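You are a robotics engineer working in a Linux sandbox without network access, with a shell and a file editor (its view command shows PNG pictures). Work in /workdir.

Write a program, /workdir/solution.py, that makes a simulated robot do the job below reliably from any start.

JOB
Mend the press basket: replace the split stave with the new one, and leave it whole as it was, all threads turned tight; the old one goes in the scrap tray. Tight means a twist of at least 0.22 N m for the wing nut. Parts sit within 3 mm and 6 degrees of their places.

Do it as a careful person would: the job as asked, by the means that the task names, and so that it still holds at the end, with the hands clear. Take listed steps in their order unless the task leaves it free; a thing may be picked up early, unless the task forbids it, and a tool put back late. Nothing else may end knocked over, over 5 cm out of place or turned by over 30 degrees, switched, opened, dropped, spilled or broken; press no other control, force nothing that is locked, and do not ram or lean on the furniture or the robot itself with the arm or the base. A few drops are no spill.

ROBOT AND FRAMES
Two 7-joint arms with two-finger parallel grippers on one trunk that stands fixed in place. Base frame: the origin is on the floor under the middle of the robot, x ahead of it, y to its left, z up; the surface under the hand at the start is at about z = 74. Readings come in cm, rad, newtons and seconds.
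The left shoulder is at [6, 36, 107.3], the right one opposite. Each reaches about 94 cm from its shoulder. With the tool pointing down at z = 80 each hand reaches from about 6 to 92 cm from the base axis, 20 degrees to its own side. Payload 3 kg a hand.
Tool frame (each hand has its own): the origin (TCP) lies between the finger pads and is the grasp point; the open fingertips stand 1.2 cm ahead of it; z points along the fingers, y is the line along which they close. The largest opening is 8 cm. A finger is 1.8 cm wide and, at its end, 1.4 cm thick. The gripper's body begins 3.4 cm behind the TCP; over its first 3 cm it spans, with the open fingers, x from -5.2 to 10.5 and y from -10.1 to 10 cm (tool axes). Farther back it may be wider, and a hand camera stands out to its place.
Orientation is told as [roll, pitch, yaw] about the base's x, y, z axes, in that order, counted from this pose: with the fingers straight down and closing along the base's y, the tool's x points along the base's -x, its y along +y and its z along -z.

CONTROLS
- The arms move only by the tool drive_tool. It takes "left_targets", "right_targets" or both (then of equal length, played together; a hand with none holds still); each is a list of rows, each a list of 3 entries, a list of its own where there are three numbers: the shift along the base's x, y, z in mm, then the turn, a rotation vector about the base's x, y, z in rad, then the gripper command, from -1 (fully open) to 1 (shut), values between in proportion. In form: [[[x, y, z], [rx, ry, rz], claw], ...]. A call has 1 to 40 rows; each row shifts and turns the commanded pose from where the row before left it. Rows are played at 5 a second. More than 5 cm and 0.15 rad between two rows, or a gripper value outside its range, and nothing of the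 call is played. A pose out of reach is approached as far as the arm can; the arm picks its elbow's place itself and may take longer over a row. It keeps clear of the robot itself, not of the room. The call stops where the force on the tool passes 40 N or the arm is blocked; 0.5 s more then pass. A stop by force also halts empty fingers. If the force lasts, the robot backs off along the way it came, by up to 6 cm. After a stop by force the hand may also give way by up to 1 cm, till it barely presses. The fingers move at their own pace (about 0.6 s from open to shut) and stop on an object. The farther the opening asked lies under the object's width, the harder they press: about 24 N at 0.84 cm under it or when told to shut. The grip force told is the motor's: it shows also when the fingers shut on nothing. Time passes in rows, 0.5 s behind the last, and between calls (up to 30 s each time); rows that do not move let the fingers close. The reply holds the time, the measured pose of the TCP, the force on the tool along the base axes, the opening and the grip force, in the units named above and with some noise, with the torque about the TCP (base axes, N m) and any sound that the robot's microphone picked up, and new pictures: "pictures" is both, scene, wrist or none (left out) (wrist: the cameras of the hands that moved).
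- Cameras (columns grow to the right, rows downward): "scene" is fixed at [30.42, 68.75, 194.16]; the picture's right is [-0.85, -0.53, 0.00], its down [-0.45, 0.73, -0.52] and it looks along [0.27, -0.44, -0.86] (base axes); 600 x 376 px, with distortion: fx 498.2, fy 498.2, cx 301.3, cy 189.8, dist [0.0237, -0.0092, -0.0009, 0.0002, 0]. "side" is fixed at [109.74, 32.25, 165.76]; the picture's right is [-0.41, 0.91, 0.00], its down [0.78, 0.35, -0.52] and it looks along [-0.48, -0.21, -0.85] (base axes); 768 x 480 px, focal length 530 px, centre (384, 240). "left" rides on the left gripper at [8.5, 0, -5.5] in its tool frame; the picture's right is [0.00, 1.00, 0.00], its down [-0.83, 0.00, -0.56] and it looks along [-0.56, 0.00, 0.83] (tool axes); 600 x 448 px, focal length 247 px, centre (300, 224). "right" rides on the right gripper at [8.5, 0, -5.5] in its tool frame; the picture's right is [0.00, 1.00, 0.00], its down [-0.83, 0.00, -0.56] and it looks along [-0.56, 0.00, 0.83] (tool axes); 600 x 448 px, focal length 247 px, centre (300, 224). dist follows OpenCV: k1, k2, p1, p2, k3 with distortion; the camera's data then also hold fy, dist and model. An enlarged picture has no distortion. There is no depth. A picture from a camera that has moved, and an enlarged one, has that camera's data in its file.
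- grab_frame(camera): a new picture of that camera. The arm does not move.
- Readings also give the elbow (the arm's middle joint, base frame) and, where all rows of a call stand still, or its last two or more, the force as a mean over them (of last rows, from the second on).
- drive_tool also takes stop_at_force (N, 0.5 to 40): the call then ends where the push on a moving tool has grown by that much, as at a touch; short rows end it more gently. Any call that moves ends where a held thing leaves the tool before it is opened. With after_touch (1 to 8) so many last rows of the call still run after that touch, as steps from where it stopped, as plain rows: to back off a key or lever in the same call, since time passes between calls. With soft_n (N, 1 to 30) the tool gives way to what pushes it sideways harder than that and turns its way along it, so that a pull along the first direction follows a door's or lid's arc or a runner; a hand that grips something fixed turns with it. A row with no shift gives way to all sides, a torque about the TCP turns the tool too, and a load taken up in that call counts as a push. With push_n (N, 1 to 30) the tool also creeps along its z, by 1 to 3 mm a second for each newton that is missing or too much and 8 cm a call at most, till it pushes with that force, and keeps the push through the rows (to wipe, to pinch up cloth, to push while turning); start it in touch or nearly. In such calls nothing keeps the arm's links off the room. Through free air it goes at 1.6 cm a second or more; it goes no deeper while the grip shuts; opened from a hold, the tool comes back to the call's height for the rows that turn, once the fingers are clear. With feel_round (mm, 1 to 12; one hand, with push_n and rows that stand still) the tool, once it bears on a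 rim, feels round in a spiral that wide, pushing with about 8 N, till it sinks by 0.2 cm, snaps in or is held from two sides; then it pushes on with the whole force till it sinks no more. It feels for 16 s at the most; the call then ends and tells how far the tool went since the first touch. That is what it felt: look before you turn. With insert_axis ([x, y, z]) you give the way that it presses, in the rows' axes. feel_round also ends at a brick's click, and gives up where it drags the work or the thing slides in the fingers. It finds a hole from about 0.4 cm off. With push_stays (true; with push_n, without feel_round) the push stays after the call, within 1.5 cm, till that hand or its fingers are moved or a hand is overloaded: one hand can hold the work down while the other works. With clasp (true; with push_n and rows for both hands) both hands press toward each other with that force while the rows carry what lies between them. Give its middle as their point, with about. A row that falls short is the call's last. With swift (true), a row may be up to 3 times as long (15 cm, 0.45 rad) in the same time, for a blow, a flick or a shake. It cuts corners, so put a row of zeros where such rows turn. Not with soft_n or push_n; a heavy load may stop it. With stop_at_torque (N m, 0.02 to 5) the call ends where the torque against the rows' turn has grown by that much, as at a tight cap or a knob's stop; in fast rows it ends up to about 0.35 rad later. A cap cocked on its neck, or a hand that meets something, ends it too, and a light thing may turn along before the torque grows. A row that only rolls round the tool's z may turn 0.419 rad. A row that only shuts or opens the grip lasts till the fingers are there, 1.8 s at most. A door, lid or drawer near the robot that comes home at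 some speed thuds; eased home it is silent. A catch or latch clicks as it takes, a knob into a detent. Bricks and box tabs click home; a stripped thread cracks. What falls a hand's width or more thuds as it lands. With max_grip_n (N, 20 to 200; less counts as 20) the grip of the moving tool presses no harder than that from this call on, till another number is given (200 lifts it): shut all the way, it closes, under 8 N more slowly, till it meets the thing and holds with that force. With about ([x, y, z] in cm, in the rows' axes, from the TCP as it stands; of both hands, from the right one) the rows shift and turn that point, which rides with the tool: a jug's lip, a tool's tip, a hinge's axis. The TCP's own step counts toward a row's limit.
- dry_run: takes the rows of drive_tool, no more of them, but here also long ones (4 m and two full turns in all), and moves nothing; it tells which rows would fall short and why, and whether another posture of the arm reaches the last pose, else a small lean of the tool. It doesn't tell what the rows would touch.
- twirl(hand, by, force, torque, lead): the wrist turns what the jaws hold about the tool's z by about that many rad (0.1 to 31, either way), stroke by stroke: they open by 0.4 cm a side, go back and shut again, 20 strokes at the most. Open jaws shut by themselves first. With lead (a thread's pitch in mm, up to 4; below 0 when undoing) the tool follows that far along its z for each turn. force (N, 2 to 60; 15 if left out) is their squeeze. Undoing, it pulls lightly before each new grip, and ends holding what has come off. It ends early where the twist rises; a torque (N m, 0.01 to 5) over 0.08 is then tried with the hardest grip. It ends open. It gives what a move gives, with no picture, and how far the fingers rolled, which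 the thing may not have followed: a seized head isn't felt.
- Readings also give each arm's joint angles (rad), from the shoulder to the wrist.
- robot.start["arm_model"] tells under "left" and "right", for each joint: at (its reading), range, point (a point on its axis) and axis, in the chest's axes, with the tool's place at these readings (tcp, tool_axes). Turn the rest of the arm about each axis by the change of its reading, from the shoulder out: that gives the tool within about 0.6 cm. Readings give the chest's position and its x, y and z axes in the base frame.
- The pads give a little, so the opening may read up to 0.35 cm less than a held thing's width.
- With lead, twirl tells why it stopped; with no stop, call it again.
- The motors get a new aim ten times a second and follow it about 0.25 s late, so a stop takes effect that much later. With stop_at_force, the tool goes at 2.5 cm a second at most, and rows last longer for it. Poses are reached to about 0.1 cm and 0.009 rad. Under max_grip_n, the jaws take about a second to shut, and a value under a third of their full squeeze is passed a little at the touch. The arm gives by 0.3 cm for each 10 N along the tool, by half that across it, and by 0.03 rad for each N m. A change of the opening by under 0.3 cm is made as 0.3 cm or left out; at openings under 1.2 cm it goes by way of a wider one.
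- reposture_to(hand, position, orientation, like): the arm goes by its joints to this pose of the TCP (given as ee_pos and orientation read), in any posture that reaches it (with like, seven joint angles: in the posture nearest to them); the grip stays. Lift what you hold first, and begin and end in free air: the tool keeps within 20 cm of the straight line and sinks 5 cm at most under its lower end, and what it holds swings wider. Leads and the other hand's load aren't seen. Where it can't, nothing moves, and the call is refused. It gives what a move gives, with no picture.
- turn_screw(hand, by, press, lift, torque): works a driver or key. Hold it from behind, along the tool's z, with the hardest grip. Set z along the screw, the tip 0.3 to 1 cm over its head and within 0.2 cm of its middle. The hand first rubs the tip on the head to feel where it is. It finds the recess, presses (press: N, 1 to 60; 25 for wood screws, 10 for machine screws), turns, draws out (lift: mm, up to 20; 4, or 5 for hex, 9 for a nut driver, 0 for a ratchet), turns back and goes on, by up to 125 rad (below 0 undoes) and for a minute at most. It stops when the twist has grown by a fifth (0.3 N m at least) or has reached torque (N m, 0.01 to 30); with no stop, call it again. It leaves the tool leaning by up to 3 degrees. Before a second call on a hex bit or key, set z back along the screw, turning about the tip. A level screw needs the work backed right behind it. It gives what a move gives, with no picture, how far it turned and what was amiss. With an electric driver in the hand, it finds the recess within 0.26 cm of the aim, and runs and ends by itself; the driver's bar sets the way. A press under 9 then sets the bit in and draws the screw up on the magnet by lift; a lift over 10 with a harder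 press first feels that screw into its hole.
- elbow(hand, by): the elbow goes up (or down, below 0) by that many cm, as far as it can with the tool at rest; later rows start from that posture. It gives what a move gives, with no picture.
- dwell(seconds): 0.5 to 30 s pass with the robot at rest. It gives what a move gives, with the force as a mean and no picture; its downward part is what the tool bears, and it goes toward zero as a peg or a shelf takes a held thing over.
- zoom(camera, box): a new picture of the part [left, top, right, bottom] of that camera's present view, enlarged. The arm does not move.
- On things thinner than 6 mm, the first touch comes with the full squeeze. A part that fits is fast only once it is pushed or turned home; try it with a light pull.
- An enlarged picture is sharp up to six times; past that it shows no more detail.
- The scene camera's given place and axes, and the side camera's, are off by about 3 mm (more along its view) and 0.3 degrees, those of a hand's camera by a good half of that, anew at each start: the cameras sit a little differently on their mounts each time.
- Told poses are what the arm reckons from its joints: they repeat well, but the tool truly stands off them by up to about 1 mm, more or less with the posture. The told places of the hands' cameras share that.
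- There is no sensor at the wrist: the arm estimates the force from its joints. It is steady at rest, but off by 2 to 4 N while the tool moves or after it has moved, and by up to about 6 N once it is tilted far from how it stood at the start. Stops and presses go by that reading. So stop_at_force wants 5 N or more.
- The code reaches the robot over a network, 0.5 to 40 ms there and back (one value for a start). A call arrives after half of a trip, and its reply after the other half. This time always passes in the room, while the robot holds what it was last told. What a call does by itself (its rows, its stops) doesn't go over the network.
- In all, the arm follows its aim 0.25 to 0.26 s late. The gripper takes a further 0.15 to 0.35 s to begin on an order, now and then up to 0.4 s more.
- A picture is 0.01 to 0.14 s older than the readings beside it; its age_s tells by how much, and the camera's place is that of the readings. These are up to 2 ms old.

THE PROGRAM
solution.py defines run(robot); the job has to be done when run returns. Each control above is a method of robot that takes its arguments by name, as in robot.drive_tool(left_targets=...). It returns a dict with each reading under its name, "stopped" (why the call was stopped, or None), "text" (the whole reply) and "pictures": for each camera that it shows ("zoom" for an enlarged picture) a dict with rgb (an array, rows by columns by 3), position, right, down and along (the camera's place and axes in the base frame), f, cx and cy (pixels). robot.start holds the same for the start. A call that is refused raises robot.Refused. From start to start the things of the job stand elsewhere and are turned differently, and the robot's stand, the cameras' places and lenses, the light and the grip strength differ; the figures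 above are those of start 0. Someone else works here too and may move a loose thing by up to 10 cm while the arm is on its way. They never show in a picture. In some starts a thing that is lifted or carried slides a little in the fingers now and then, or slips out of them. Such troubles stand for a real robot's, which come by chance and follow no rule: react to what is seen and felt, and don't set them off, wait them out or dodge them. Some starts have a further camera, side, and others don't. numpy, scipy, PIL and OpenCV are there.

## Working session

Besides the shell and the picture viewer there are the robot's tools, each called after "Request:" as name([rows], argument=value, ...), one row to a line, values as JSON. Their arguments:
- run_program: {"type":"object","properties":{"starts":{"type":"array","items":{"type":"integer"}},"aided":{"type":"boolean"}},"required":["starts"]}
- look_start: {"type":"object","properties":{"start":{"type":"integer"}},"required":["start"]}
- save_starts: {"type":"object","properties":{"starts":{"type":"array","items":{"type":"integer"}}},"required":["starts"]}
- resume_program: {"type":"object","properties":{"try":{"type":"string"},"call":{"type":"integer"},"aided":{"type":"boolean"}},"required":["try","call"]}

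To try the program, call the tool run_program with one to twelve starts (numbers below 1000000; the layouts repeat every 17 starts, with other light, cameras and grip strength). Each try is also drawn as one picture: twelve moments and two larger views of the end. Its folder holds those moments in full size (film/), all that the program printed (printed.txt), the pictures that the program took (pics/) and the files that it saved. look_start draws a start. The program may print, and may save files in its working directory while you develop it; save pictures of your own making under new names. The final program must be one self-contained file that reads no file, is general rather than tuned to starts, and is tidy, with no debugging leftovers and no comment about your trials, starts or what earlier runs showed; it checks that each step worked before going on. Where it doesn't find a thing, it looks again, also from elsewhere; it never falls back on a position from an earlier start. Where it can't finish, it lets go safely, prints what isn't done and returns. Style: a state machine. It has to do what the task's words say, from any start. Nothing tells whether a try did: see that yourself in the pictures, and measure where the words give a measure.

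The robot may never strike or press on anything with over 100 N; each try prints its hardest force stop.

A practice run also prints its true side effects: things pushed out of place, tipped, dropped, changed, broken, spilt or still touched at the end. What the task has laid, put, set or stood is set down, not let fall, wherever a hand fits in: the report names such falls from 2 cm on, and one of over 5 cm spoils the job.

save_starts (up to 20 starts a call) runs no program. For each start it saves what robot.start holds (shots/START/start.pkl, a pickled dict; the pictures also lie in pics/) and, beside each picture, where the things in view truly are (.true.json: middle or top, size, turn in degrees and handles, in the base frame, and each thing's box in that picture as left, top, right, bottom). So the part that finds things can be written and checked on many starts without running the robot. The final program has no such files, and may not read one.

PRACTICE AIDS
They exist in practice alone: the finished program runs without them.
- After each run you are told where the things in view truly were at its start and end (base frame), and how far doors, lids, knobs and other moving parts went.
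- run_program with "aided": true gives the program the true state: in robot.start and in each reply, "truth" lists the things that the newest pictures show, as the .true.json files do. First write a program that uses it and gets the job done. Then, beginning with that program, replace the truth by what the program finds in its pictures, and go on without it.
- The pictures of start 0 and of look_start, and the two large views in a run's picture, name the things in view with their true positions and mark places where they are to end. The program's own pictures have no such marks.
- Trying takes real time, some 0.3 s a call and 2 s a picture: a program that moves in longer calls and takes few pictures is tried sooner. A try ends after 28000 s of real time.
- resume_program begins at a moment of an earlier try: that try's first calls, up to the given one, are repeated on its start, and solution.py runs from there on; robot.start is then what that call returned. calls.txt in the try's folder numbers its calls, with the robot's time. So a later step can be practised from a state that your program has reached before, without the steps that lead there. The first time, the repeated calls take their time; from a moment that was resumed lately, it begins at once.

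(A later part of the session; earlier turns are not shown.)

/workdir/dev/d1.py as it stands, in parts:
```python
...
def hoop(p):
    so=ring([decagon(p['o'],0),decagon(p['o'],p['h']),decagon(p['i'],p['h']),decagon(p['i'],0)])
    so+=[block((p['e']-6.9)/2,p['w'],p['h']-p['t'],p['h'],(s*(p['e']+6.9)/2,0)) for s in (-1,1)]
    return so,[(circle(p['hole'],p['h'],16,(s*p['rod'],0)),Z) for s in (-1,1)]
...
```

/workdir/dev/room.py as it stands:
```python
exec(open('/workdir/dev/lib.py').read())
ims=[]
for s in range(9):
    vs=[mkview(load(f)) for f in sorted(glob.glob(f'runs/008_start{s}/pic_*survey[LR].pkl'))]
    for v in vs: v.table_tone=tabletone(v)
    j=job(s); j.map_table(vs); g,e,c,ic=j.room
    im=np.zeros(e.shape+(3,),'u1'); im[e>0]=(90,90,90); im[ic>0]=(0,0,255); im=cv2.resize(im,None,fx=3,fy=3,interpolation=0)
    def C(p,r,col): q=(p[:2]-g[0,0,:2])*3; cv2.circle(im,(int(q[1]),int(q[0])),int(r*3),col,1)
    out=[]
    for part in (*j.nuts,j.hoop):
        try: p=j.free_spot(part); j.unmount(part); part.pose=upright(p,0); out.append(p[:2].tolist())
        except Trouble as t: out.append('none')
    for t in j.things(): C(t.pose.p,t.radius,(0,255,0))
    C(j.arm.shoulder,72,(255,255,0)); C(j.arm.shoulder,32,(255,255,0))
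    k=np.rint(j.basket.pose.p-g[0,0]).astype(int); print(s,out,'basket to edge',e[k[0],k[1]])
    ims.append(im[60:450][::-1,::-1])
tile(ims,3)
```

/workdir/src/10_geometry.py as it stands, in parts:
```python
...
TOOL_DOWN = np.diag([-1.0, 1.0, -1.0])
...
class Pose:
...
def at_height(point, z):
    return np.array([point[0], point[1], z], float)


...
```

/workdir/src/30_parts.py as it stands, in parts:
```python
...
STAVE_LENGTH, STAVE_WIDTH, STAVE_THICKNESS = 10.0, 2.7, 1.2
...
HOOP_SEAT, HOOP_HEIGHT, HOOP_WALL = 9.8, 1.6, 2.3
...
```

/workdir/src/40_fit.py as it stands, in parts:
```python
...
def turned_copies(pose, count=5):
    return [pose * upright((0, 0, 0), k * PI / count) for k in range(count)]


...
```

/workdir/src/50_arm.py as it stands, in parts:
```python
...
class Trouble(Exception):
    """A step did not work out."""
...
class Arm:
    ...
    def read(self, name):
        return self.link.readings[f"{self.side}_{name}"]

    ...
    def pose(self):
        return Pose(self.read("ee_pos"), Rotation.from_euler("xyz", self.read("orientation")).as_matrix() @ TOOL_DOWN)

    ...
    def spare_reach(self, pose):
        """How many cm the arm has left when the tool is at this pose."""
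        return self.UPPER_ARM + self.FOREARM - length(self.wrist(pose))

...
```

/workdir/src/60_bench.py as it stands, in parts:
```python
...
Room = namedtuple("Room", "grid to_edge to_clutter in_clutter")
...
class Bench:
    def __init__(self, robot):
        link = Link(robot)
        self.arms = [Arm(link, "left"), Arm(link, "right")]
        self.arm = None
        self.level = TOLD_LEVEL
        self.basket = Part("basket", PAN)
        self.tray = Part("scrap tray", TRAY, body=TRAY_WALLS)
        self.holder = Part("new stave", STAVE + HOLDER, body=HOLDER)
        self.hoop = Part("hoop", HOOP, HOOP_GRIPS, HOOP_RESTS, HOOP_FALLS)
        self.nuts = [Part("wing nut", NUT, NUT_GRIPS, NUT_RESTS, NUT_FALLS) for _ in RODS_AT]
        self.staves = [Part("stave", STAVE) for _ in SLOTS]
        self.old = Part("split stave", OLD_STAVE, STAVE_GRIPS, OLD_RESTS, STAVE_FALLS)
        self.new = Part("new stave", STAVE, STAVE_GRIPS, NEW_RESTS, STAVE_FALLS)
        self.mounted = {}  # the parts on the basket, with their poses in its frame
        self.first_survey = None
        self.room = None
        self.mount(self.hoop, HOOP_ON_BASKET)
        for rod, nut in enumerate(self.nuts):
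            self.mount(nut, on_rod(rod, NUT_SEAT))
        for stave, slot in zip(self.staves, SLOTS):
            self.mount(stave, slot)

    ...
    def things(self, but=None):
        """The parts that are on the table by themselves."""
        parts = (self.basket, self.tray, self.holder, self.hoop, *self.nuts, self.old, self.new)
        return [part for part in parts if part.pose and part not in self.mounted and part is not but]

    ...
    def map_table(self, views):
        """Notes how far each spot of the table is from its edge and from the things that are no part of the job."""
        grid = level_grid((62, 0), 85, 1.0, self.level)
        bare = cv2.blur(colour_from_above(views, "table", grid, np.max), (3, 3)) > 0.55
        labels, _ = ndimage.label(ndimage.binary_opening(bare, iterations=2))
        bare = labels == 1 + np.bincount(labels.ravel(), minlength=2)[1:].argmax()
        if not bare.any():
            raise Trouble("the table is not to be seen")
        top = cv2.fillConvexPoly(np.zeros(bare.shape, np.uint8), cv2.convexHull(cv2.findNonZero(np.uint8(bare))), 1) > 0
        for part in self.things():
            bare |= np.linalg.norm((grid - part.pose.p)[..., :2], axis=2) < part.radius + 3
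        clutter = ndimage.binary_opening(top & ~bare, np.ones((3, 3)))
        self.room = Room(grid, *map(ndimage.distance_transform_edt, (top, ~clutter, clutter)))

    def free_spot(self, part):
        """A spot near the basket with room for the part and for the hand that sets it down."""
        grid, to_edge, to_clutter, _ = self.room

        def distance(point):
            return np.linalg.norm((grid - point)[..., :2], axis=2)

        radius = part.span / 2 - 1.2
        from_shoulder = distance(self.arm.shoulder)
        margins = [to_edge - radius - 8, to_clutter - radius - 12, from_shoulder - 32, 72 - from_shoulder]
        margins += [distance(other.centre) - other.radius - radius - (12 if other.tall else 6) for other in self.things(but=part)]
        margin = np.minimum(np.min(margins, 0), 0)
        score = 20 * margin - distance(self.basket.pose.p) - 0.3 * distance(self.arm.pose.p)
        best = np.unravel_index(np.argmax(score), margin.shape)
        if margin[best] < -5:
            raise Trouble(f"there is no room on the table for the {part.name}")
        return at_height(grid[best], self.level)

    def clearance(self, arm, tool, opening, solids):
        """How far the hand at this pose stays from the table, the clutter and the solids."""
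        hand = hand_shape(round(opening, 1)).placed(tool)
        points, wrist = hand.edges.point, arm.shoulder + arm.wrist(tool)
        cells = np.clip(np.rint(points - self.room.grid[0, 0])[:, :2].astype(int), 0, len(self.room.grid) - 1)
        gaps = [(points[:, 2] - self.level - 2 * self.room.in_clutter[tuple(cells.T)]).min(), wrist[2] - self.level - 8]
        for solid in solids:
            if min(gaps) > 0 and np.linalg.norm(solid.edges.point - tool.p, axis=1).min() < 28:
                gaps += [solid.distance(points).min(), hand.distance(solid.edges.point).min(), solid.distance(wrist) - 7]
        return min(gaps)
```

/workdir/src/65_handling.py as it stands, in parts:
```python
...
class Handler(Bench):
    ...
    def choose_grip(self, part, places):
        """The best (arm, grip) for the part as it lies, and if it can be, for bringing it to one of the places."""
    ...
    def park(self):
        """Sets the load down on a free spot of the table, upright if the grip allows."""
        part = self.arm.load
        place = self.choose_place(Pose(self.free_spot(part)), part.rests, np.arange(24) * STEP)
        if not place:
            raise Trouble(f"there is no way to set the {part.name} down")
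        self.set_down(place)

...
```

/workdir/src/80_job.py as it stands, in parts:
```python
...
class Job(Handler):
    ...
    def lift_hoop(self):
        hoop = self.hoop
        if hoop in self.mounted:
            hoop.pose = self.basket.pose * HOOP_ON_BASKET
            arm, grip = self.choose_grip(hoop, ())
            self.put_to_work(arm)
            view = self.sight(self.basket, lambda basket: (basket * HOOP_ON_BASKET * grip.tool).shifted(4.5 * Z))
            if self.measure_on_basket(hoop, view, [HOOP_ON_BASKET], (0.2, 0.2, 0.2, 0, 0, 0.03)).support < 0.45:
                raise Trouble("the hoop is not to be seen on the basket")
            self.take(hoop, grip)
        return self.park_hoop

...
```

View /workdir/dev/t.png

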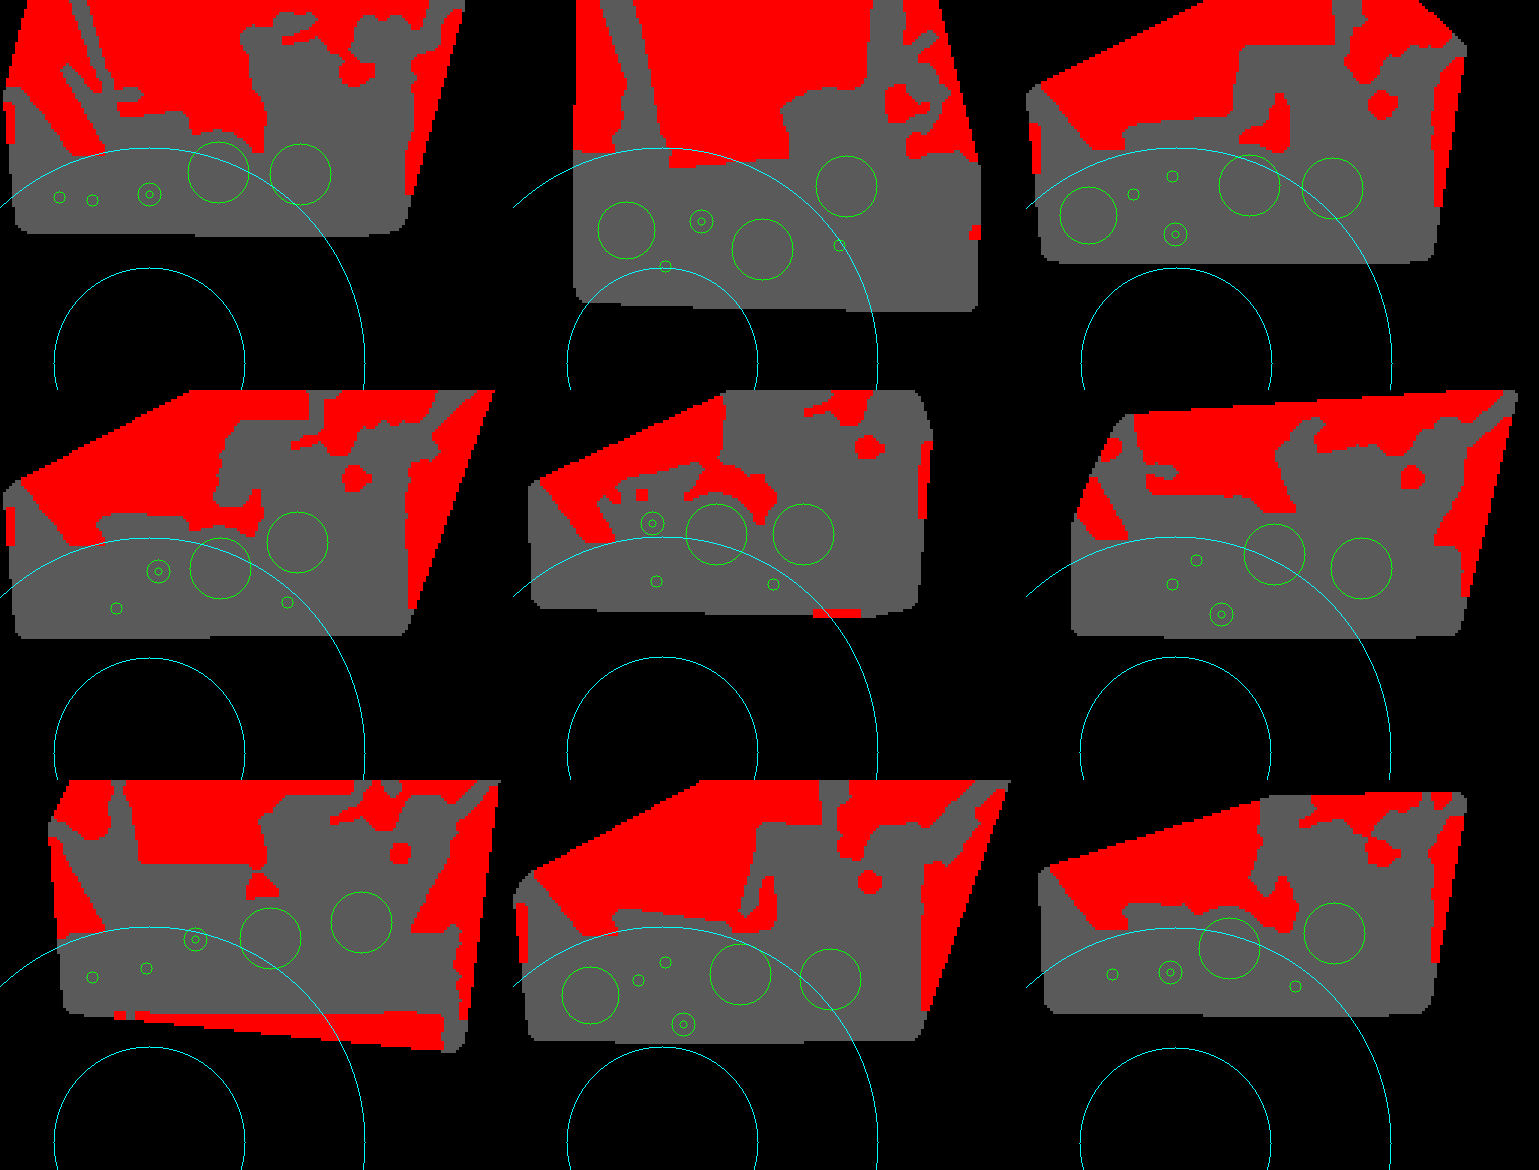

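```bash
cd /workdir && cat > dev/ed.py <<'E'
def sub(f,a,b):
    f='/workdir/src/'+f; s=open(f).read(); assert s.count(a)==1,(f,s.count(a),a); open(f,'w').write(s.replace(a,b))
def between(f,a,b,new):
    f='/workdir/src/'+f; s=open(f).read(); i=s.index(a); j=s.index(b,i+1) if b else len(s); open(f,'w').write(s[:i]+new+s[j:])
E
python - <<'E'
exec(open('/workdir/dev/ed.py').read())
between('60_bench.py','    def free_spot(self, part):','    def clearance(','''    def best_spot(self, part, arm):
        """The spot near the basket with most room for the part and for the hand: (score, spot)."""
        grid, to_edge, to_clutter, _ = self.room

        def distance(point):
            return np.linalg.norm((grid - point)[..., :2], axis=2)

        radius = STAVE_LENGTH / 2 if part.tall else part.radius
        others = [(other.centre, other.radius, 12 if other.tall else 6) for other in self.things(but=part)]
        if self.hoop_spot and self.hoop in self.mounted:
            others.append((self.hoop_spot.p, self.hoop.radius, 6))
        gaps = [(to_edge - radius, 9), (to_clutter - radius, 10), (distance(arm.shoulder) - 26, 8), (79 - distance(arm.shoulder), 8)]
        gaps += [(distance(centre) - size - radius, wanted) for centre, size, wanted in others]
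        score = -distance(self.basket.pose.p) - 0.3 * distance(arm.pose.p)
        for gap, wanted in gaps:
            score -= np.where(gap < 2, np.inf, 150 * np.minimum(gap / wanted - 1, 0) ** 2)
        best = np.unravel_index(np.argmax(score), score.shape)
        return score[best], Pose(at_height(grid[best], self.level))

    def free_spot(self, part):
        score, spot = self.best_spot(part, self.arm)
        if np.isinf(score):
            raise Trouble(f"there is no room on the table for the {part.name}")
        return spot

''')
sub('60_bench.py','''        self.room = Room(grid, *map(ndimage.distance_transform_edt, (top, ~clutter, clutter)))
''','''        self.room = Room(grid, *map(ndimage.distance_transform_edt, (top, ~clutter, clutter)))
        self.hoop_spot = max((self.best_spot(self.hoop, arm) for arm in self.arms), key=lambda option: option[0])[1]
''')
sub('60_bench.py','''        self.room = None
''','''        self.room = None
        self.hoop_spot = None  # kept free until the hoop comes off
''')
sub('65_handling.py','Pose(self.free_spot(part))','self.free_spot(part)')
sub('80_job.py','self.choose_grip(hoop, ())','self.choose_grip(hoop, turned_copies(self.hoop_spot))')
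E
sed -i 's/p=j.free_spot(part);/p=j.free_spot(part).p;/; s/    out=\[\]/    out=[j.hoop_spot.p[:2].tolist()]/' dev/room.py; python dev/room.py
```

```text
0 [[79.0, -36.0], [78.0, 35.0], [59.0, 54.0], [62.0, 69.0]] basket to edge 22.0
1 [[40.0, -32.0], [40.0, 35.0], [37.0, 25.0], [57.0, 47.0]] basket to edge 21.0
2 [[57.0, 60.0], [67.0, 35.0], [49.0, -6.0], 'none'] basket to edge 27.0
3 [[61.0, -33.0], [55.0, -8.0], [54.0, 45.0], [59.0, 66.0]] basket to edge 24.0
4 [[71.0, -35.0], [63.0, 36.0], [62.0, 1.0], [65.0, 68.0]] basket to edge 27.294688127912362
5 [[73.0, 34.0], [54.0, -12.0], [56.0, 38.0], [60.0, 55.0]] basket to edge 29.0
6 [[64.0, 42.0], [59.0, 13.0], [58.0, 23.0], 'none'] basket to edge 32.14031735997639
7 [[57.0, 52.0], [63.0, 34.0], [71.0, 40.0], 'none'] basket to edge 24.0
8 [[62.0, 66.0], [58.0, -2.0], [58.0, -12.0], 'none'] basket to edge 24.0
```

View /workdir/dev/t.png

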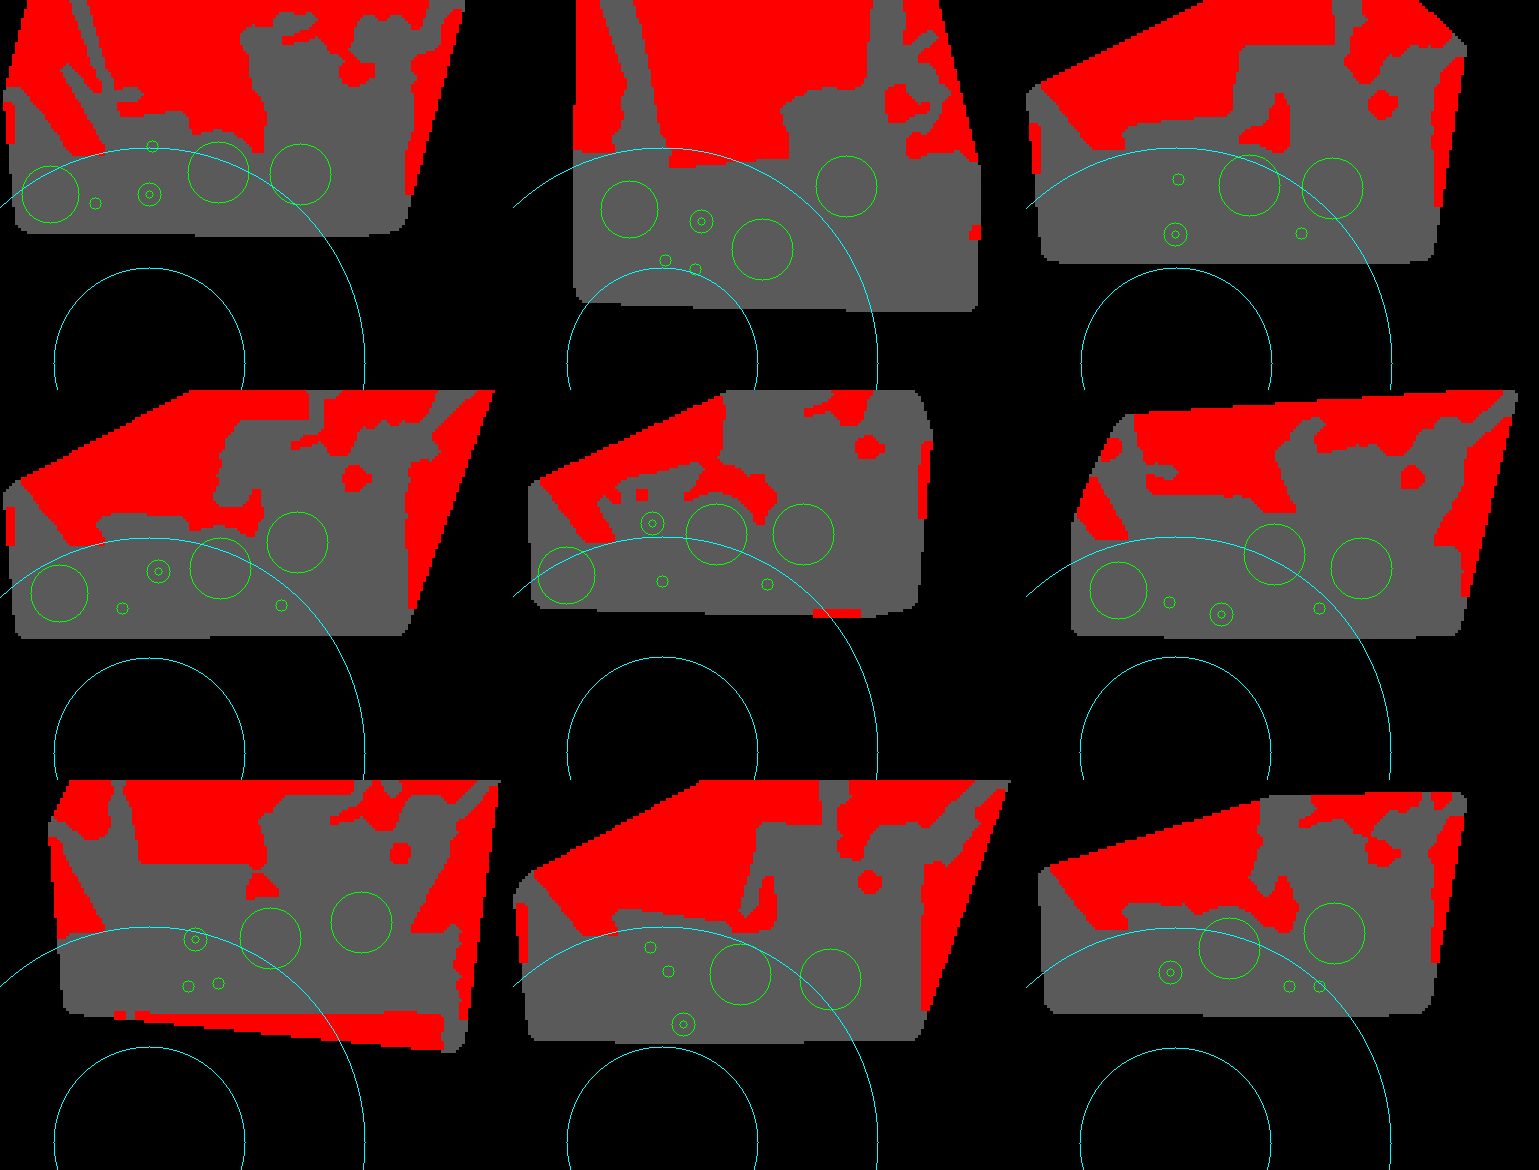

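```bash
cd /workdir && python - <<'E'
exec(open('/workdir/dev/ed.py').read())
sub('60_bench.py','if self.hoop_spot and self.hoop in self.mounted:','if part is not self.hoop and self.hoop in self.mounted:')
sub('60_bench.py','''        self.hoop_spot = max((self.best_spot(self.hoop, arm) for arm in self.arms), key=lambda option: option[0])[1]
''','''        over_basket = Pose(self.basket.pose(HOOP_SEAT * Z), TOOL_DOWN)
        arms = [arm for arm in self.arms if arm.spare_reach(over_basket) > 0] or self.arms
        self.hoop_spot = max((self.best_spot(self.hoop, arm) for arm in arms), key=lambda option: option[0])[1]
''')
E
cat > dev/fk.sh <<'E'
#!/bin/sh
# lines of "layout seed opts" on stdin
xargs -P2 -L1 sh -c 'python /workdir/dev/fake.py "$@" 2>&1 | cut -c1-200 | uniq | tail -${N:-8}' _
E
chmod +x dev/fk.sh; for l in $(seq 0 16); do echo $l 0; done | dev/fk.sh
```

```text
RESULT 0 0 {} OK sim 553 real 29
RESULT 1 0 {} OK sim 555 real 31
RESULT 3 0 {} OK sim 553 real 29
RESULT 2 0 {} OK sim 548 real 31
RESULT 4 0 {} OK sim 522 real 28
RESULT 5 0 {} OK sim 533 real 31
RESULT 6 0 {} OK sim 566 real 29
RESULT 7 0 {} OK sim 529 real 29
RESULT 9 0 {} OK sim 518 real 27
scrap_stave: the split stave did not come down on the tray's floor
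RESULT 8 0 {} OK sim 583 real 30
RESULT 11 0 {} OK sim 520 real 29
RESULT 10 0 {} OK sim 523 real 30
RESULT 13 0 {} OK sim 547 real 27
RESULT 12 0 {} OK sim 522 real 29
RESULT 14 0 {} OK sim 523 real 31
RESULT 15 0 {} OK sim 539 real 32
RESULT 16 0 {} OK sim 543 real 31
```

```bash
cd /workdir && grep -n -A32 "== pull_stave" /tmp/fake_8_0.log | cut -c1-200 | head -70; grep -A45 "== scrap_stave" /tmp/fake_8_0.log | cut -c1-200 | head -50
```

```text
153:== pull_stave
154-#98 l t 214.2 [65.21, 17.09, 90.42] [-0.0, -0.0, -1.379] F [0, 0, 0] T 0 w 3.85 q7 0   
155-#99 look sight f 247 []
156-      fit_shape sight [70.9, 18.2, 74.01] yaw -79.0 tilt 0.0 sup 0.81 n 1100  0.1s
157-      fit_shape sight [70.9, 18.2, 74.01] yaw -79.0 tilt 0.0 sup 0.81 n 1100  0.0s
158-      best_fit measure_on_basket [65.21, 17.09, 75.01] yaw -79.1 tilt 0.1 sup 0.86 n 61  0.0s
159-      -> measure_stave [0.86; 0.01]  0.0s
160-#100 l t 215.1 [65.2, 17.09, 90.42] [0.0, 0.001, -1.38] F [0, 0, 0] T 0 w 3.4 q7 0   
161-#101 l t 218.4 [65.21, 17.09, 83.9] [0.0, 0.001, -1.38] F [0, 0, 0] T 0 w 3.4 q7 0 {'stop_at_force': 9}  
162-#102 l t 219.9 [65.21, 17.09, 83.9] [0.0, 0.001, -1.38] F [0, 0, 0] T 0 w 1.15 q7 0   
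163-#103 l t 221.8 [65.2, 17.09, 86.5] [0.0, 0.001, -1.38] F [0, 0, 0] T 0 w 1.15 q7 0 {'stop_at_force': 12}  
164-== scrap_stave
165-#104 l t 224.9 [66.99, -10.02, 95.0] [-0.0, -0.0, -0.646] F [0, 0, 0] T 0 w 1.15 q7 0   
166-#105 look sight f 579 []
167-      fit_shape sight [75.87, -16.78, 74.05] yaw 80.0 tilt 0.0 sup 0.90 n 168  0.0s
168-      fit_shape sight [75.88, -16.79, 74.03] yaw 80.0 tilt 0.0 sup 0.90 n 168  0.0s
169-#106 look check_hold f 436 []
170-      fit_about refit [66.98, -10.04, 86.1] yaw -37.0 tilt 0.1 sup 0.96 n 76  0.0s
171-      -> check_hold True ([-0.0, -0.02, 8.9], [0.001, -0.002, 0.0]) 0.3s
172-#107 l t 230.4 [76.12, -15.33, 85.57] [-0.0, 0.702, 2.967] F [0, 0, 0] T 0 w 1.15 q7 0   
173-#108 l t 231.9 [76.12, -15.33, 84.11] [-0.0, 0.702, 2.967] F [0, 0, 0] T 0 w 1.15 q7 0 {'stop_at_force': 6} stopped: the force (old on tray) 
174-!! scrap_stave the split stave did not come down on the tray's floor
175-== recover
176-#109 l t 233.2 [76.12, -15.33, 88.11] [-0.0, 0.702, 2.967] F [0, 0, 0] T 0 w 1.15 q7 0   
177-== scrap_stave
178-#110 l t 238.7 [67.11, -10.15, 95.01] [-0.0, -0.0, -0.646] F [0, 0, 0] T 0 w 1.15 q7 0   
179-#111 look sight f 579 []
180-      fit_shape sight [75.89, -16.79, 74.03] yaw 80.0 tilt 0.0 sup 0.90 n 169  0.0s
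181-      fit_shape sight [75.89, -16.79, 74.02] yaw 80.0 tilt 0.0 sup 0.90 n 169  0.0s
182-#112 look check_hold f 435 []
183-      fit_about refit [67.11, -10.19, 86.11] yaw -37.0 tilt 0.2 sup 0.97 n 76  0.0s
184-      -> check_hold True ([-0.02, -0.03, 8.9], [0.001, -0.004, 0.0]) 0.3s
185-#113 l t 244.2 [76.11, -15.34, 85.56] [-0.001, 0.704, 2.967] F [0, 0, 0] T 0 w 1.15 q7 0   
== scrap_stave
#104 l t 224.9 [66.99, -10.02, 95.0] [-0.0, -0.0, -0.646] F [0, 0, 0] T 0 w 1.15 q7 0   
#105 look sight f 579 []
      fit_shape sight [75.87, -16.78, 74.05] yaw 80.0 tilt 0.0 sup 0.90 n 168  0.0s
      fit_shape sight [75.88, -16.79, 74.03] yaw 80.0 tilt 0.0 sup 0.90 n 168  0.0s
#106 look check_hold f 436 []
      fit_about refit [66.98, -10.04, 86.1] yaw -37.0 tilt 0.1 sup 0.96 n 76  0.0s
      -> check_hold True ([-0.0, -0.02, 8.9], [0.001, -0.002, 0.0]) 0.3s
#107 l t 230.4 [76.12, -15.33, 85.57] [-0.0, 0.702, 2.967] F [0, 0, 0] T 0 w 1.15 q7 0   
#108 l t 231.9 [76.12, -15.33, 84.11] [-0.0, 0.702, 2.967] F [0, 0, 0] T 0 w 1.15 q7 0 {'stop_at_force': 6} stopped: the force (old on tray) 
!! scrap_stave the split stave did not come down on the tray's floor
== recover
#109 l t 233.2 [76.12, -15.33, 88.11] [-0.0, 0.702, 2.967] F [0, 0, 0] T 0 w 1.15 q7 0   
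== scrap_stave
#110 l t 238.7 [67.11, -10.15, 95.01] [-0.0, -0.0, -0.646] F [0, 0, 0] T 0 w 1.15 q7 0   
#111 look sight f 579 []
      fit_shape sight [75.89, -16.79, 74.03] yaw 80.0 tilt 0.0 sup 0.90 n 169  0.0s
      fit_shape sight [75.89, -16.79, 74.02] yaw 80.0 tilt 0.0 sup 0.90 n 169  0.0s
#112 look check_hold f 435 []
      fit_about refit [67.11, -10.19, 86.11] yaw -37.0 tilt 0.2 sup 0.97 n 76  0.0s
      -> check_hold True ([-0.02, -0.03, 8.9], [0.001, -0.004, 0.0]) 0.3s
#113 l t 244.2 [76.11, -15.34, 85.56] [-0.001, 0.704, 2.967] F [0, 0, 0] T 0 w 1.15 q7 0   
#114 l t 245.7 [76.11, -15.34, 84.1] [-0.001, 0.704, 2.967] F [0, 0, 0] T 0 w 1.15 q7 0 {'stop_at_force': 6} stopped: the force (old on tray) 
!! scrap_stave the split stave did not come down on the tray's floor
== recover
#115 l t 247.0 [76.11, -15.34, 88.1] [-0.001, 0.704, 2.967] F [0, 0, 0] T 0 w 1.15 q7 0   
== park
      -> free_spot [57.0, -15.0, 74.0] yaw 0.0 tilt 0.0  0.0s
      -> choose_place [57.0, -15.0, 74.0] yaw 180.0 tilt 0.0  0.1s
#116 l t 249.7 [56.99, -15.01, 86.9] [0.002, 0.004, -3.141] F [0, 0, 0] T 0 w 1.15 q7 0   
#117 look check_hold f 435 []
      fit_about refit [57.01, -15.01, 78.02] yaw -179.9 tilt 0.1 sup 0.93 n 76  0.0s
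      -> check_hold True ([-0.02, -0.02, 8.88], [0.001, -0.005, -0.0]) 0.4s
#118 l t 250.4 [56.98, -15.01, 86.9] [0.001, 0.005, 3.141] F [0, 0, 0] T 0 w 1.15 q7 0   
#119 l t 252.3 [56.98, -15.01, 83.69] [0.001, 0.005, 3.141] F [0, 0, 0] T 0 w 1.15 q7 0 {'stop_at_force': 8}  
#120 l t 254.0 [56.98, -15.01, 82.94] [0.001, 0.005, 3.141] F [0, 0, 0] T 0 w 1.15 q7 0 {'stop_at_force': 6} stopped: the force (old on table) 
      -> lower 0.05  0.0s
#121 l t 255.5 [56.98, -15.01, 87.44] [0.001, 0.005, 3.141] F [0, 0, 0] T 0 w 2.75 q7 0   
== scrap_stave
== pick_up split stave
      -> choose_grip [right; grip([0.0, 0.0, 8.9] yaw -0.0 tilt 180.0 w1.2 usual True)]  0.4s
#122 l t 261.6 [36.0, 45.0, 112.0] [-0.0, -0.0, -0.0] F [0, 0, 0] T 0 w 2.75 q7 0   
== calibrate
#123 r t 265.7 [64.76, 13.07, 95.0] [0.0, 0.0, 0.696] F [0, 0, 0] T 0.0 w 8.0 q7 0   
#124 look sight f 331 []
      fit_shape sight [70.9, 18.2, 74.0] yaw -79.0 tilt 0.0 sup 0.81 n 1325  0.1s
      fit_shape sight [70.9, 18.2, 74.0] yaw -79.0 tilt 0.0 sup 0.81 n 1325  0.0s
#125 r t 267.4 [64.76, 13.07, 95.0] [-0.0, 0.0, 1.996] F [0, 0, 0] T 0.0 w 8.0 q7 0   
#126 look turned_views f 289 []
#127 r t 269.5 [64.76, 13.07, 95.0] [-0.0, 0.0, -0.304] F [0, 0, 0] T 0.0 w 8.0 q7 0   
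```

```bash
cd /workdir && cat <<'E' | dev/fk.sh
0 1 slip=nut0:1:up
1 1 slip=nut1:2:x
2 1 slip=nut0:1:down
3 1 slip=hoop:1:up
4 1 slip=old:1:x
5 1 slip=old:1:y
6 1 slip=new:1:x
7 1 slip=new:1:y
8 1 slip=hoop:2:up move=nut0
9 1 move=hoop,nut1,tray
10 1 slip=new:1:up
11 1 slip=old:1:up
12 1 slip=nut0:2:x
13 1 slip=nut1:2:down
E
```

```text
park_nut: the wing nut slipped out of the fingers
RESULT 0 1 {'slip': 'nut0:1:up'} OK sim 562 real 33
perch_nut: the wing nut slipped out of the fingers
RESULT 1 1 {'slip': 'nut1:2:x'} OK sim 649 real 44
recover: there is no way to set the wing nut down
park_nut: there is no way to set the wing nut down
recover: there is no way to set the wing nut down
park_nut: there is no way to set the wing nut down
recover: there is no way to set the wing nut down
Not done: the split stave is not in the scrap tray; the new stave is not in the basket; not both wing nuts are tight
park: there is no way to set the wing nut down
RESULT 2 1 {'slip': 'nut0:1:down'} FAIL [False, False, True, False, np.False_] sim 258 real 18
scrap_stave: there is no way to set the split stave down
recover: there is no way to set the split stave down
scrap_stave: there is no way to set the split stave down
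recover: there is no way to set the split stave down
Not done: the split stave is not in the scrap tray; the new stave is not in the basket; the hoop is not on the basket; not both wing nuts are tight
park: there is no way to set the split stave down
LET FALL old 3.2
RESULT 4 1 {'slip': 'old:1:x'} FAIL [False, False, False, False, np.False_] sim 295 real 24
park_hoop: the hoop slipped out of the fingers
park_hoop: the hoop is not to be seen
RESULT 3 1 {'slip': 'hoop:1:up'} OK sim 605 real 49
set_new_stave: the new stave slipped out of the fingers
RESULT 6 1 {'slip': 'new:1:x'} OK sim 600 real 40
scrap_stave: the split stave slipped out of the fingers
scrap_stave: no hand can get at the split stave
Not done: the split stave is not in the scrap tray; the new stave is not in the basket; the hoop is not on the basket; not both wing nuts are tight
RESULT 5 1 {'slip': 'old:1:y'} FAIL [False, False, False, False, np.False_] sim 344 real 67
set_new_stave: the new stave slipped out of the fingers
RESULT 7 1 {'slip': 'new:1:y'} OK sim 592 real 39
scrap_stave: the split stave did not come down on the tray's floor
seat_hoop: the hoop slipped out of the fingers
RESULT 8 1 {'slip': 'hoop:2:up', 'move': 'nut0'} OK sim 624 real 42
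RESULT 9 1 {'move': 'hoop,nut1,tray'} OK sim 565 real 37
set_new_stave: the new stave slipped out of the fingers
RESULT 10 1 {'slip': 'new:1:up'} OK sim 552 real 36
scrap_stave: the split stave slipped out of the fingers
RESULT 11 1 {'slip': 'old:1:up'} OK sim 552 real 36
perch_nut: the wing nut slipped out of the fingers
RESULT 12 1 {'slip': 'nut0:2:x'} OK sim 595 real 35
recover: there is no way to set the wing nut down
perch_nut: there is no way to set the wing nut down
recover: there is no way to set the wing nut down
perch_nut: there is no way to set the wing nut down
recover: there is no way to set the wing nut down
Not done: not both wing nuts are tight
park: there is no way to set the wing nut down
RESULT 13 1 {'slip': 'nut1:2:down'} FAIL [False, False, True, True, np.True_] sim 383 real 25
```

```bash
cd /workdir && fl(){ grep -A$2 "FAKE slip" /tmp/fake_$1.log | grep -v '^#' | cut -c1-250; echo; }; fl 4_1 75; fl 5_1 60; fl 3_1 60
```

```text
FAKE slip old [66.77, 5.3, 74.6] yaw -178.3 tilt 90.0
!! scrap_stave the split stave slipped out of the fingers
== recover
== scrap_stave
== pick_up split stave
== search_loose split stave
      likely_poses leads [[0.34; [85.62, 6.64, 74.0] yaw 137.5 tilt 0.0]; [0.28; [90.03, 4.43, 74.0] yaw 155.8 tilt 0.0]; [0.48; [65.59, 7.06, 74.11] yaw -103.3 tilt 15.0]; [0.41; [65.62, 9.72, 74.11] yaw -85.0 tilt 15.0]; [0.38; [88.38, 5.31, 74.3] 
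      likely_poses leads [[0.21; [69.38, 26.82, 85.41] yaw 0.0 tilt 0.0]; [0.19; [77.48, 27.8, 85.41] yaw 0.0 tilt 0.0]; [0.21; [72.23, 26.68, 85.51] yaw -75.8 tilt 15.0]; [0.19; [77.74, 7.49, 85.51] yaw -85.0 tilt 15.0]] 0.2s
== inspect split stave
      likely_poses leads [[0.16; [71.78, 6.91, 74.0] yaw 55.0 tilt 0.0]; [0.14; [71.78, 8.38, 74.0] yaw 0.0 tilt 0.0]; [0.24; [72.11, 8.57, 74.11] yaw -30.0 tilt 15.0]; [0.18; [67.24, 15.81, 74.11] yaw -75.8 tilt 15.0]; [0.22; [72.82, 7.4, 74.3] yaw 
      likely_poses leads [[0.38; [67.91, 15.05, 85.41] yaw 137.5 tilt 0.0]; [0.36; [67.91, 16.53, 85.41] yaw 110.0 tilt 0.0]; [0.42; [69.65, 12.23, 85.51] yaw -167.5 tilt 15.0]; [0.39; [68.91, 10.89, 85.51] yaw -140.0 tilt 15.0]] 0.2s
      fit_any_way inspect [66.47, 15.31, 74.66] yaw 1.8 tilt 90.6 sup 0.85 n 312  1.0s
      -> choose_grip [right; grip([0.0, 0.7, 8.89] yaw -86.4 tilt 90.0 w2.7 usual False)]  0.1s
== calibrate
      fit_shape sight [78.7, 18.0, 74.01] yaw 104.1 tilt 0.0 sup 0.82 n 1398  0.1s
      fit_shape sight [78.7, 18.0, 74.01] yaw 104.1 tilt 0.0 sup 0.82 n 1398  0.0s
      fit_shape calibrate [78.7, 18.0, 74.0] yaw 104.0 tilt 0.0 sup 0.82 n 3859 [-0.0021, -0.0007, -0.0018, 0.0, 0.0001, 0.0001] 0.2s
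      fit_about refit [66.49, 15.27, 79.21] yaw 1.7 tilt 89.9 sup 0.99 n 70  0.0s
      -> check_hold True ([-8.85, -0.04, 0.8], [-1.2, -1.201, 1.217]) 0.3s
      fit_shape sight [78.79, -11.0, 74.01] yaw 123.0 tilt 0.0 sup 0.89 n 201  0.0s
      fit_shape sight [78.79, -11.0, 74.02] yaw 123.0 tilt 0.0 sup 0.89 n 201  0.0s
      fit_about refit [84.44, -9.09, 94.2] yaw -71.2 tilt 89.4 sup 0.88 n 70  0.0s
      -> check_hold True ([-8.85, -0.02, 0.8], [-1.205, -1.199, 1.222]) 0.1s
      -> choose_place None  0.1s
== park
      -> free_spot [71.0, -31.0, 74.0] yaw 0.0 tilt 0.0  0.0s
      -> choose_place None  0.0s
!! park there is no way to set the split stave down
!! scrap_stave there is no way to set the split stave down
== recover
== park
      -> free_spot [71.0, -31.0, 74.0] yaw 0.0 tilt 0.0  0.0s
      -> choose_place None  0.0s
!! park there is no way to set the split stave down
!! recover there is no way to set the split stave down
== recover
== scrap_stave
      fit_shape sight [78.79, -11.0, 74.02] yaw 123.0 tilt 0.0 sup 0.89 n 201  0.0s
      fit_shape sight [78.79, -11.0, 74.02] yaw 123.0 tilt 0.0 sup 0.89 n 201  0.0s
      fit_about refit [84.33, -9.12, 94.21] yaw -71.2 tilt 89.3 sup 0.88 n 70  0.0s
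      -> check_hold True ([-8.85, -0.03, 0.8], [-1.206, -1.199, 1.223]) 0.1s

FAKE slip old [62.8, 13.56, 75.35] yaw -119.2 tilt 90.0
!! scrap_stave the split stave slipped out of the fingers
== recover
== scrap_stave
== pick_up split stave
== search_loose split stave
      likely_poses leads [[0.58; [58.66, 6.27, 74.02] yaw 64.2 tilt 0.0]; [0.45; [59.64, 7.99, 74.02] yaw 64.2 tilt 0.0]; [0.53; [61.81, 11.98, 74.12] yaw -112.5 tilt 15.0]; [0.49; [59.79, 8.26, 74.12] yaw -121.6 tilt 15.0]; [0.59; [59.69, 7.84, 74.3
      likely_poses leads [[0.29; [77.35, 11.88, 85.41] yaw 9.2 tilt 0.0]; [0.21; [75.38, 10.9, 85.41] yaw 55.0 tilt 0.0]; [0.27; [77.31, 11.69, 85.51] yaw -167.5 tilt 15.0]; [0.25; [77.26, 12.25, 85.51] yaw 18.3 tilt 15.0]] 0.2s
== inspect split stave
      likely_poses leads [[0.23; [66.11, 12.48, 74.12] yaw -149.2 tilt 15.0]; [0.22; [60.94, 4.37, 74.12] yaw -85.0 tilt 15.0]; [0.2; [65.88, 13.27, 74.32] yaw 119.2 tilt 15.0]; [0.16; [64.2, 12.62, 74.32] yaw 146.7 tilt 15.0]; [0.2; [63.88, 10.79, 7
      likely_poses leads [[0.28; [61.41, 10.66, 85.41] yaw 55.0 tilt 0.0]; [0.27; [61.65, 14.09, 85.41] yaw 100.8 tilt 0.0]; [0.38; [62.54, 14.78, 85.51] yaw -48.3 tilt 15.0]; [0.25; [60.51, 10.16, 85.51] yaw 55.0 tilt 15.0]] 0.2s
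      fit_any_way inspect [58.09, 4.75, 75.35] yaw 151.2 tilt 89.9 sup 0.77 n 254  1.0s
!! choose_grip no hand can get at the split stave
!! pick_up no hand can get at the split stave
!! scrap_stave no hand can get at the split stave
== recover
== scrap_stave
== pick_up split stave
== search_loose split stave
      likely_poses leads [[0.57; [58.58, 6.22, 74.02] yaw 64.2 tilt 0.0]; [0.46; [59.56, 7.69, 74.02] yaw 64.2 tilt 0.0]; [0.53; [61.86, 11.98, 74.12] yaw -112.5 tilt 15.0]; [0.48; [60.15, 8.9, 74.12] yaw -121.6 tilt 15.0]; [0.59; [59.65, 7.72, 74.32
      likely_poses leads [[0.29; [77.35, 11.88, 85.41] yaw 9.2 tilt 0.0]; [0.21; [75.38, 10.9, 85.41] yaw 55.0 tilt 0.0]; [0.27; [77.99, 11.58, 85.51] yaw -94.1 tilt 15.0]; [0.22; [77.62, 11.51, 85.51] yaw 128.3 tilt 15.0]] 0.2s
== inspect split stave
      likely_poses leads [[0.22; [65.66, 12.3, 74.12] yaw -149.2 tilt 15.0]; [0.21; [60.81, 4.3, 74.12] yaw -94.1 tilt 15.0]; [0.19; [66.11, 13.41, 74.32] yaw 119.2 tilt 15.0]; [0.16; [64.42, 12.76, 74.32] yaw 146.7 tilt 15.0]; [0.2; [64.16, 10.93, 7
      likely_poses leads [[0.27; [61.41, 10.66, 85.41] yaw 55.0 tilt 0.0]; [0.27; [61.41, 14.09, 85.41] yaw 36.7 tilt 0.0]; [0.35; [62.68, 14.81, 85.51] yaw -20.8 tilt 15.0]; [0.24; [60.65, 10.32, 85.51] yaw 45.8 tilt 15.0]] 0.2s
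      fit_any_way inspect [62.98, 13.47, 75.38] yaw -28.0 tilt 90.2 sup 0.80 n 254  1.0s
!! choose_grip no hand can get at the split stave
!! pick_up no hand can get at the split stave
!! scrap_stave no hand can get at the split stave
== recover
== scrap_stave
== pick_up split stave
== search_loose split stave

FAKE slip hoop [67.76, -39.75, 74.0] yaw -3.5 tilt 0.0
!! park the hoop slipped out of the fingers
!! park_hoop the hoop slipped out of the fingers
== recover
== park_hoop
== pick_up hoop
== search_loose hoop
      likely_poses leads [[0.11; [66.27, -28.16, 74.0] yaw 128.0 tilt 0.0]; [0.08; [73.47, 12.64, 74.0] yaw 92.2 tilt 0.0]; [0.12; [66.47, -28.04, 76.06] yaw -57.9 tilt 17.2]; [0.08; [58.62, -27.74, 76.06] yaw -139.8 tilt 17.2]; [0.13; [66.73, -27.8,
      likely_poses leads [[0.06; [67.61, 10.7, 85.4] yaw 97.3 tilt 0.0]] 0.1s
== inspect hoop
      likely_poses leads [[0.14; [65.62, -30.29, 74.0] yaw 138.3 tilt 0.0]; [0.1; [72.22, -30.29, 74.0] yaw 102.4 tilt 0.0]; [0.14; [63.45, -33.34, 76.06] yaw -104.0 tilt 17.2]; [0.11; [70.52, -33.5, 76.06] yaw -155.2 tilt 17.2]; [0.13; [64.95, -29.3
      fit_any_way inspect [71.66, -28.68, 75.49] yaw -93.0 tilt 16.1 sup 0.08 n 1517  1.6s
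== inspect hoop
      likely_poses leads [[0.37; [65.67, 9.04, 74.0] yaw 153.6 tilt 0.0]; [0.23; [71.67, 12.04, 74.0] yaw 133.1 tilt 0.0]; [0.38; [66.22, 8.2, 76.06] yaw 169.0 tilt 17.2]; [0.21; [72.11, 11.26, 76.06] yaw 138.3 tilt 17.2]; [0.35; [66.49, 8.51, 76.15]
      likely_poses leads [[0.19; [66.41, 5.9, 85.4] yaw 138.3 tilt 0.0]; [0.12; [57.41, 1.7, 85.4] yaw 41.0 tilt 0.0]; [0.16; [66.27, 3.91, 87.45] yaw 143.4 tilt 17.2]; [0.12; [63.79, 10.01, 87.45] yaw 112.6 tilt 17.2]] 0.1s
      fit_any_way inspect [66.33, 9.55, 74.32] yaw 154.2 tilt 18.6 sup 0.25 n 452  1.7s
== inspect hoop
      likely_poses leads [[0.19; [59.95, -33.51, 74.0] yaw 179.2 tilt 0.0]; [0.14; [65.35, -29.31, 74.0] yaw 133.1 tilt 0.0]; [0.15; [58.96, -33.4, 76.06] yaw -63.0 tilt 17.2]; [0.13; [66.1, -33.69, 76.06] yaw -139.8 tilt 17.2]; [0.19; [59.84, -33.14
      fit_any_way inspect [59.18, -33.57, 73.26] yaw 176.6 tilt 6.4 sup 0.11 n 1316  1.4s
== inspect hoop
      likely_poses leads [[0.29; [71.67, 10.84, 74.0] yaw 169.0 tilt 0.0]; [0.24; [68.07, 16.24, 74.0] yaw 87.1 tilt 0.0]; [0.28; [68.3, 16.22, 76.06] yaw -93.7 tilt 17.2]; [0.26; [70.52, 10.47, 76.06] yaw -11.8 tilt 17.2]; [0.3; [71.3, 10.34, 76.15]
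      likely_poses leads [[0.19; [70.61, 14.3, 85.4] yaw 61.5 tilt 0.0]; [0.12; [64.01, 10.7, 85.4] yaw 35.8 tilt 0.0]; [0.17; [69.8, 15.02, 87.45] yaw 61.4 tilt 17.2]; [0.12; [72.3, 8.69, 87.45] yaw 153.6 tilt 17.2]] 0.1s
      fit_any_way inspect [68.2, 15.88, 75.02] yaw 161.1 tilt 10.5 sup 0.24 n 598  1.1s
!! search_loose the hoop is not to be seen
!! pick_up the hoop is not to be seen
!! park_hoop the hoop is not to be seen
== recover
== park_hoop
```

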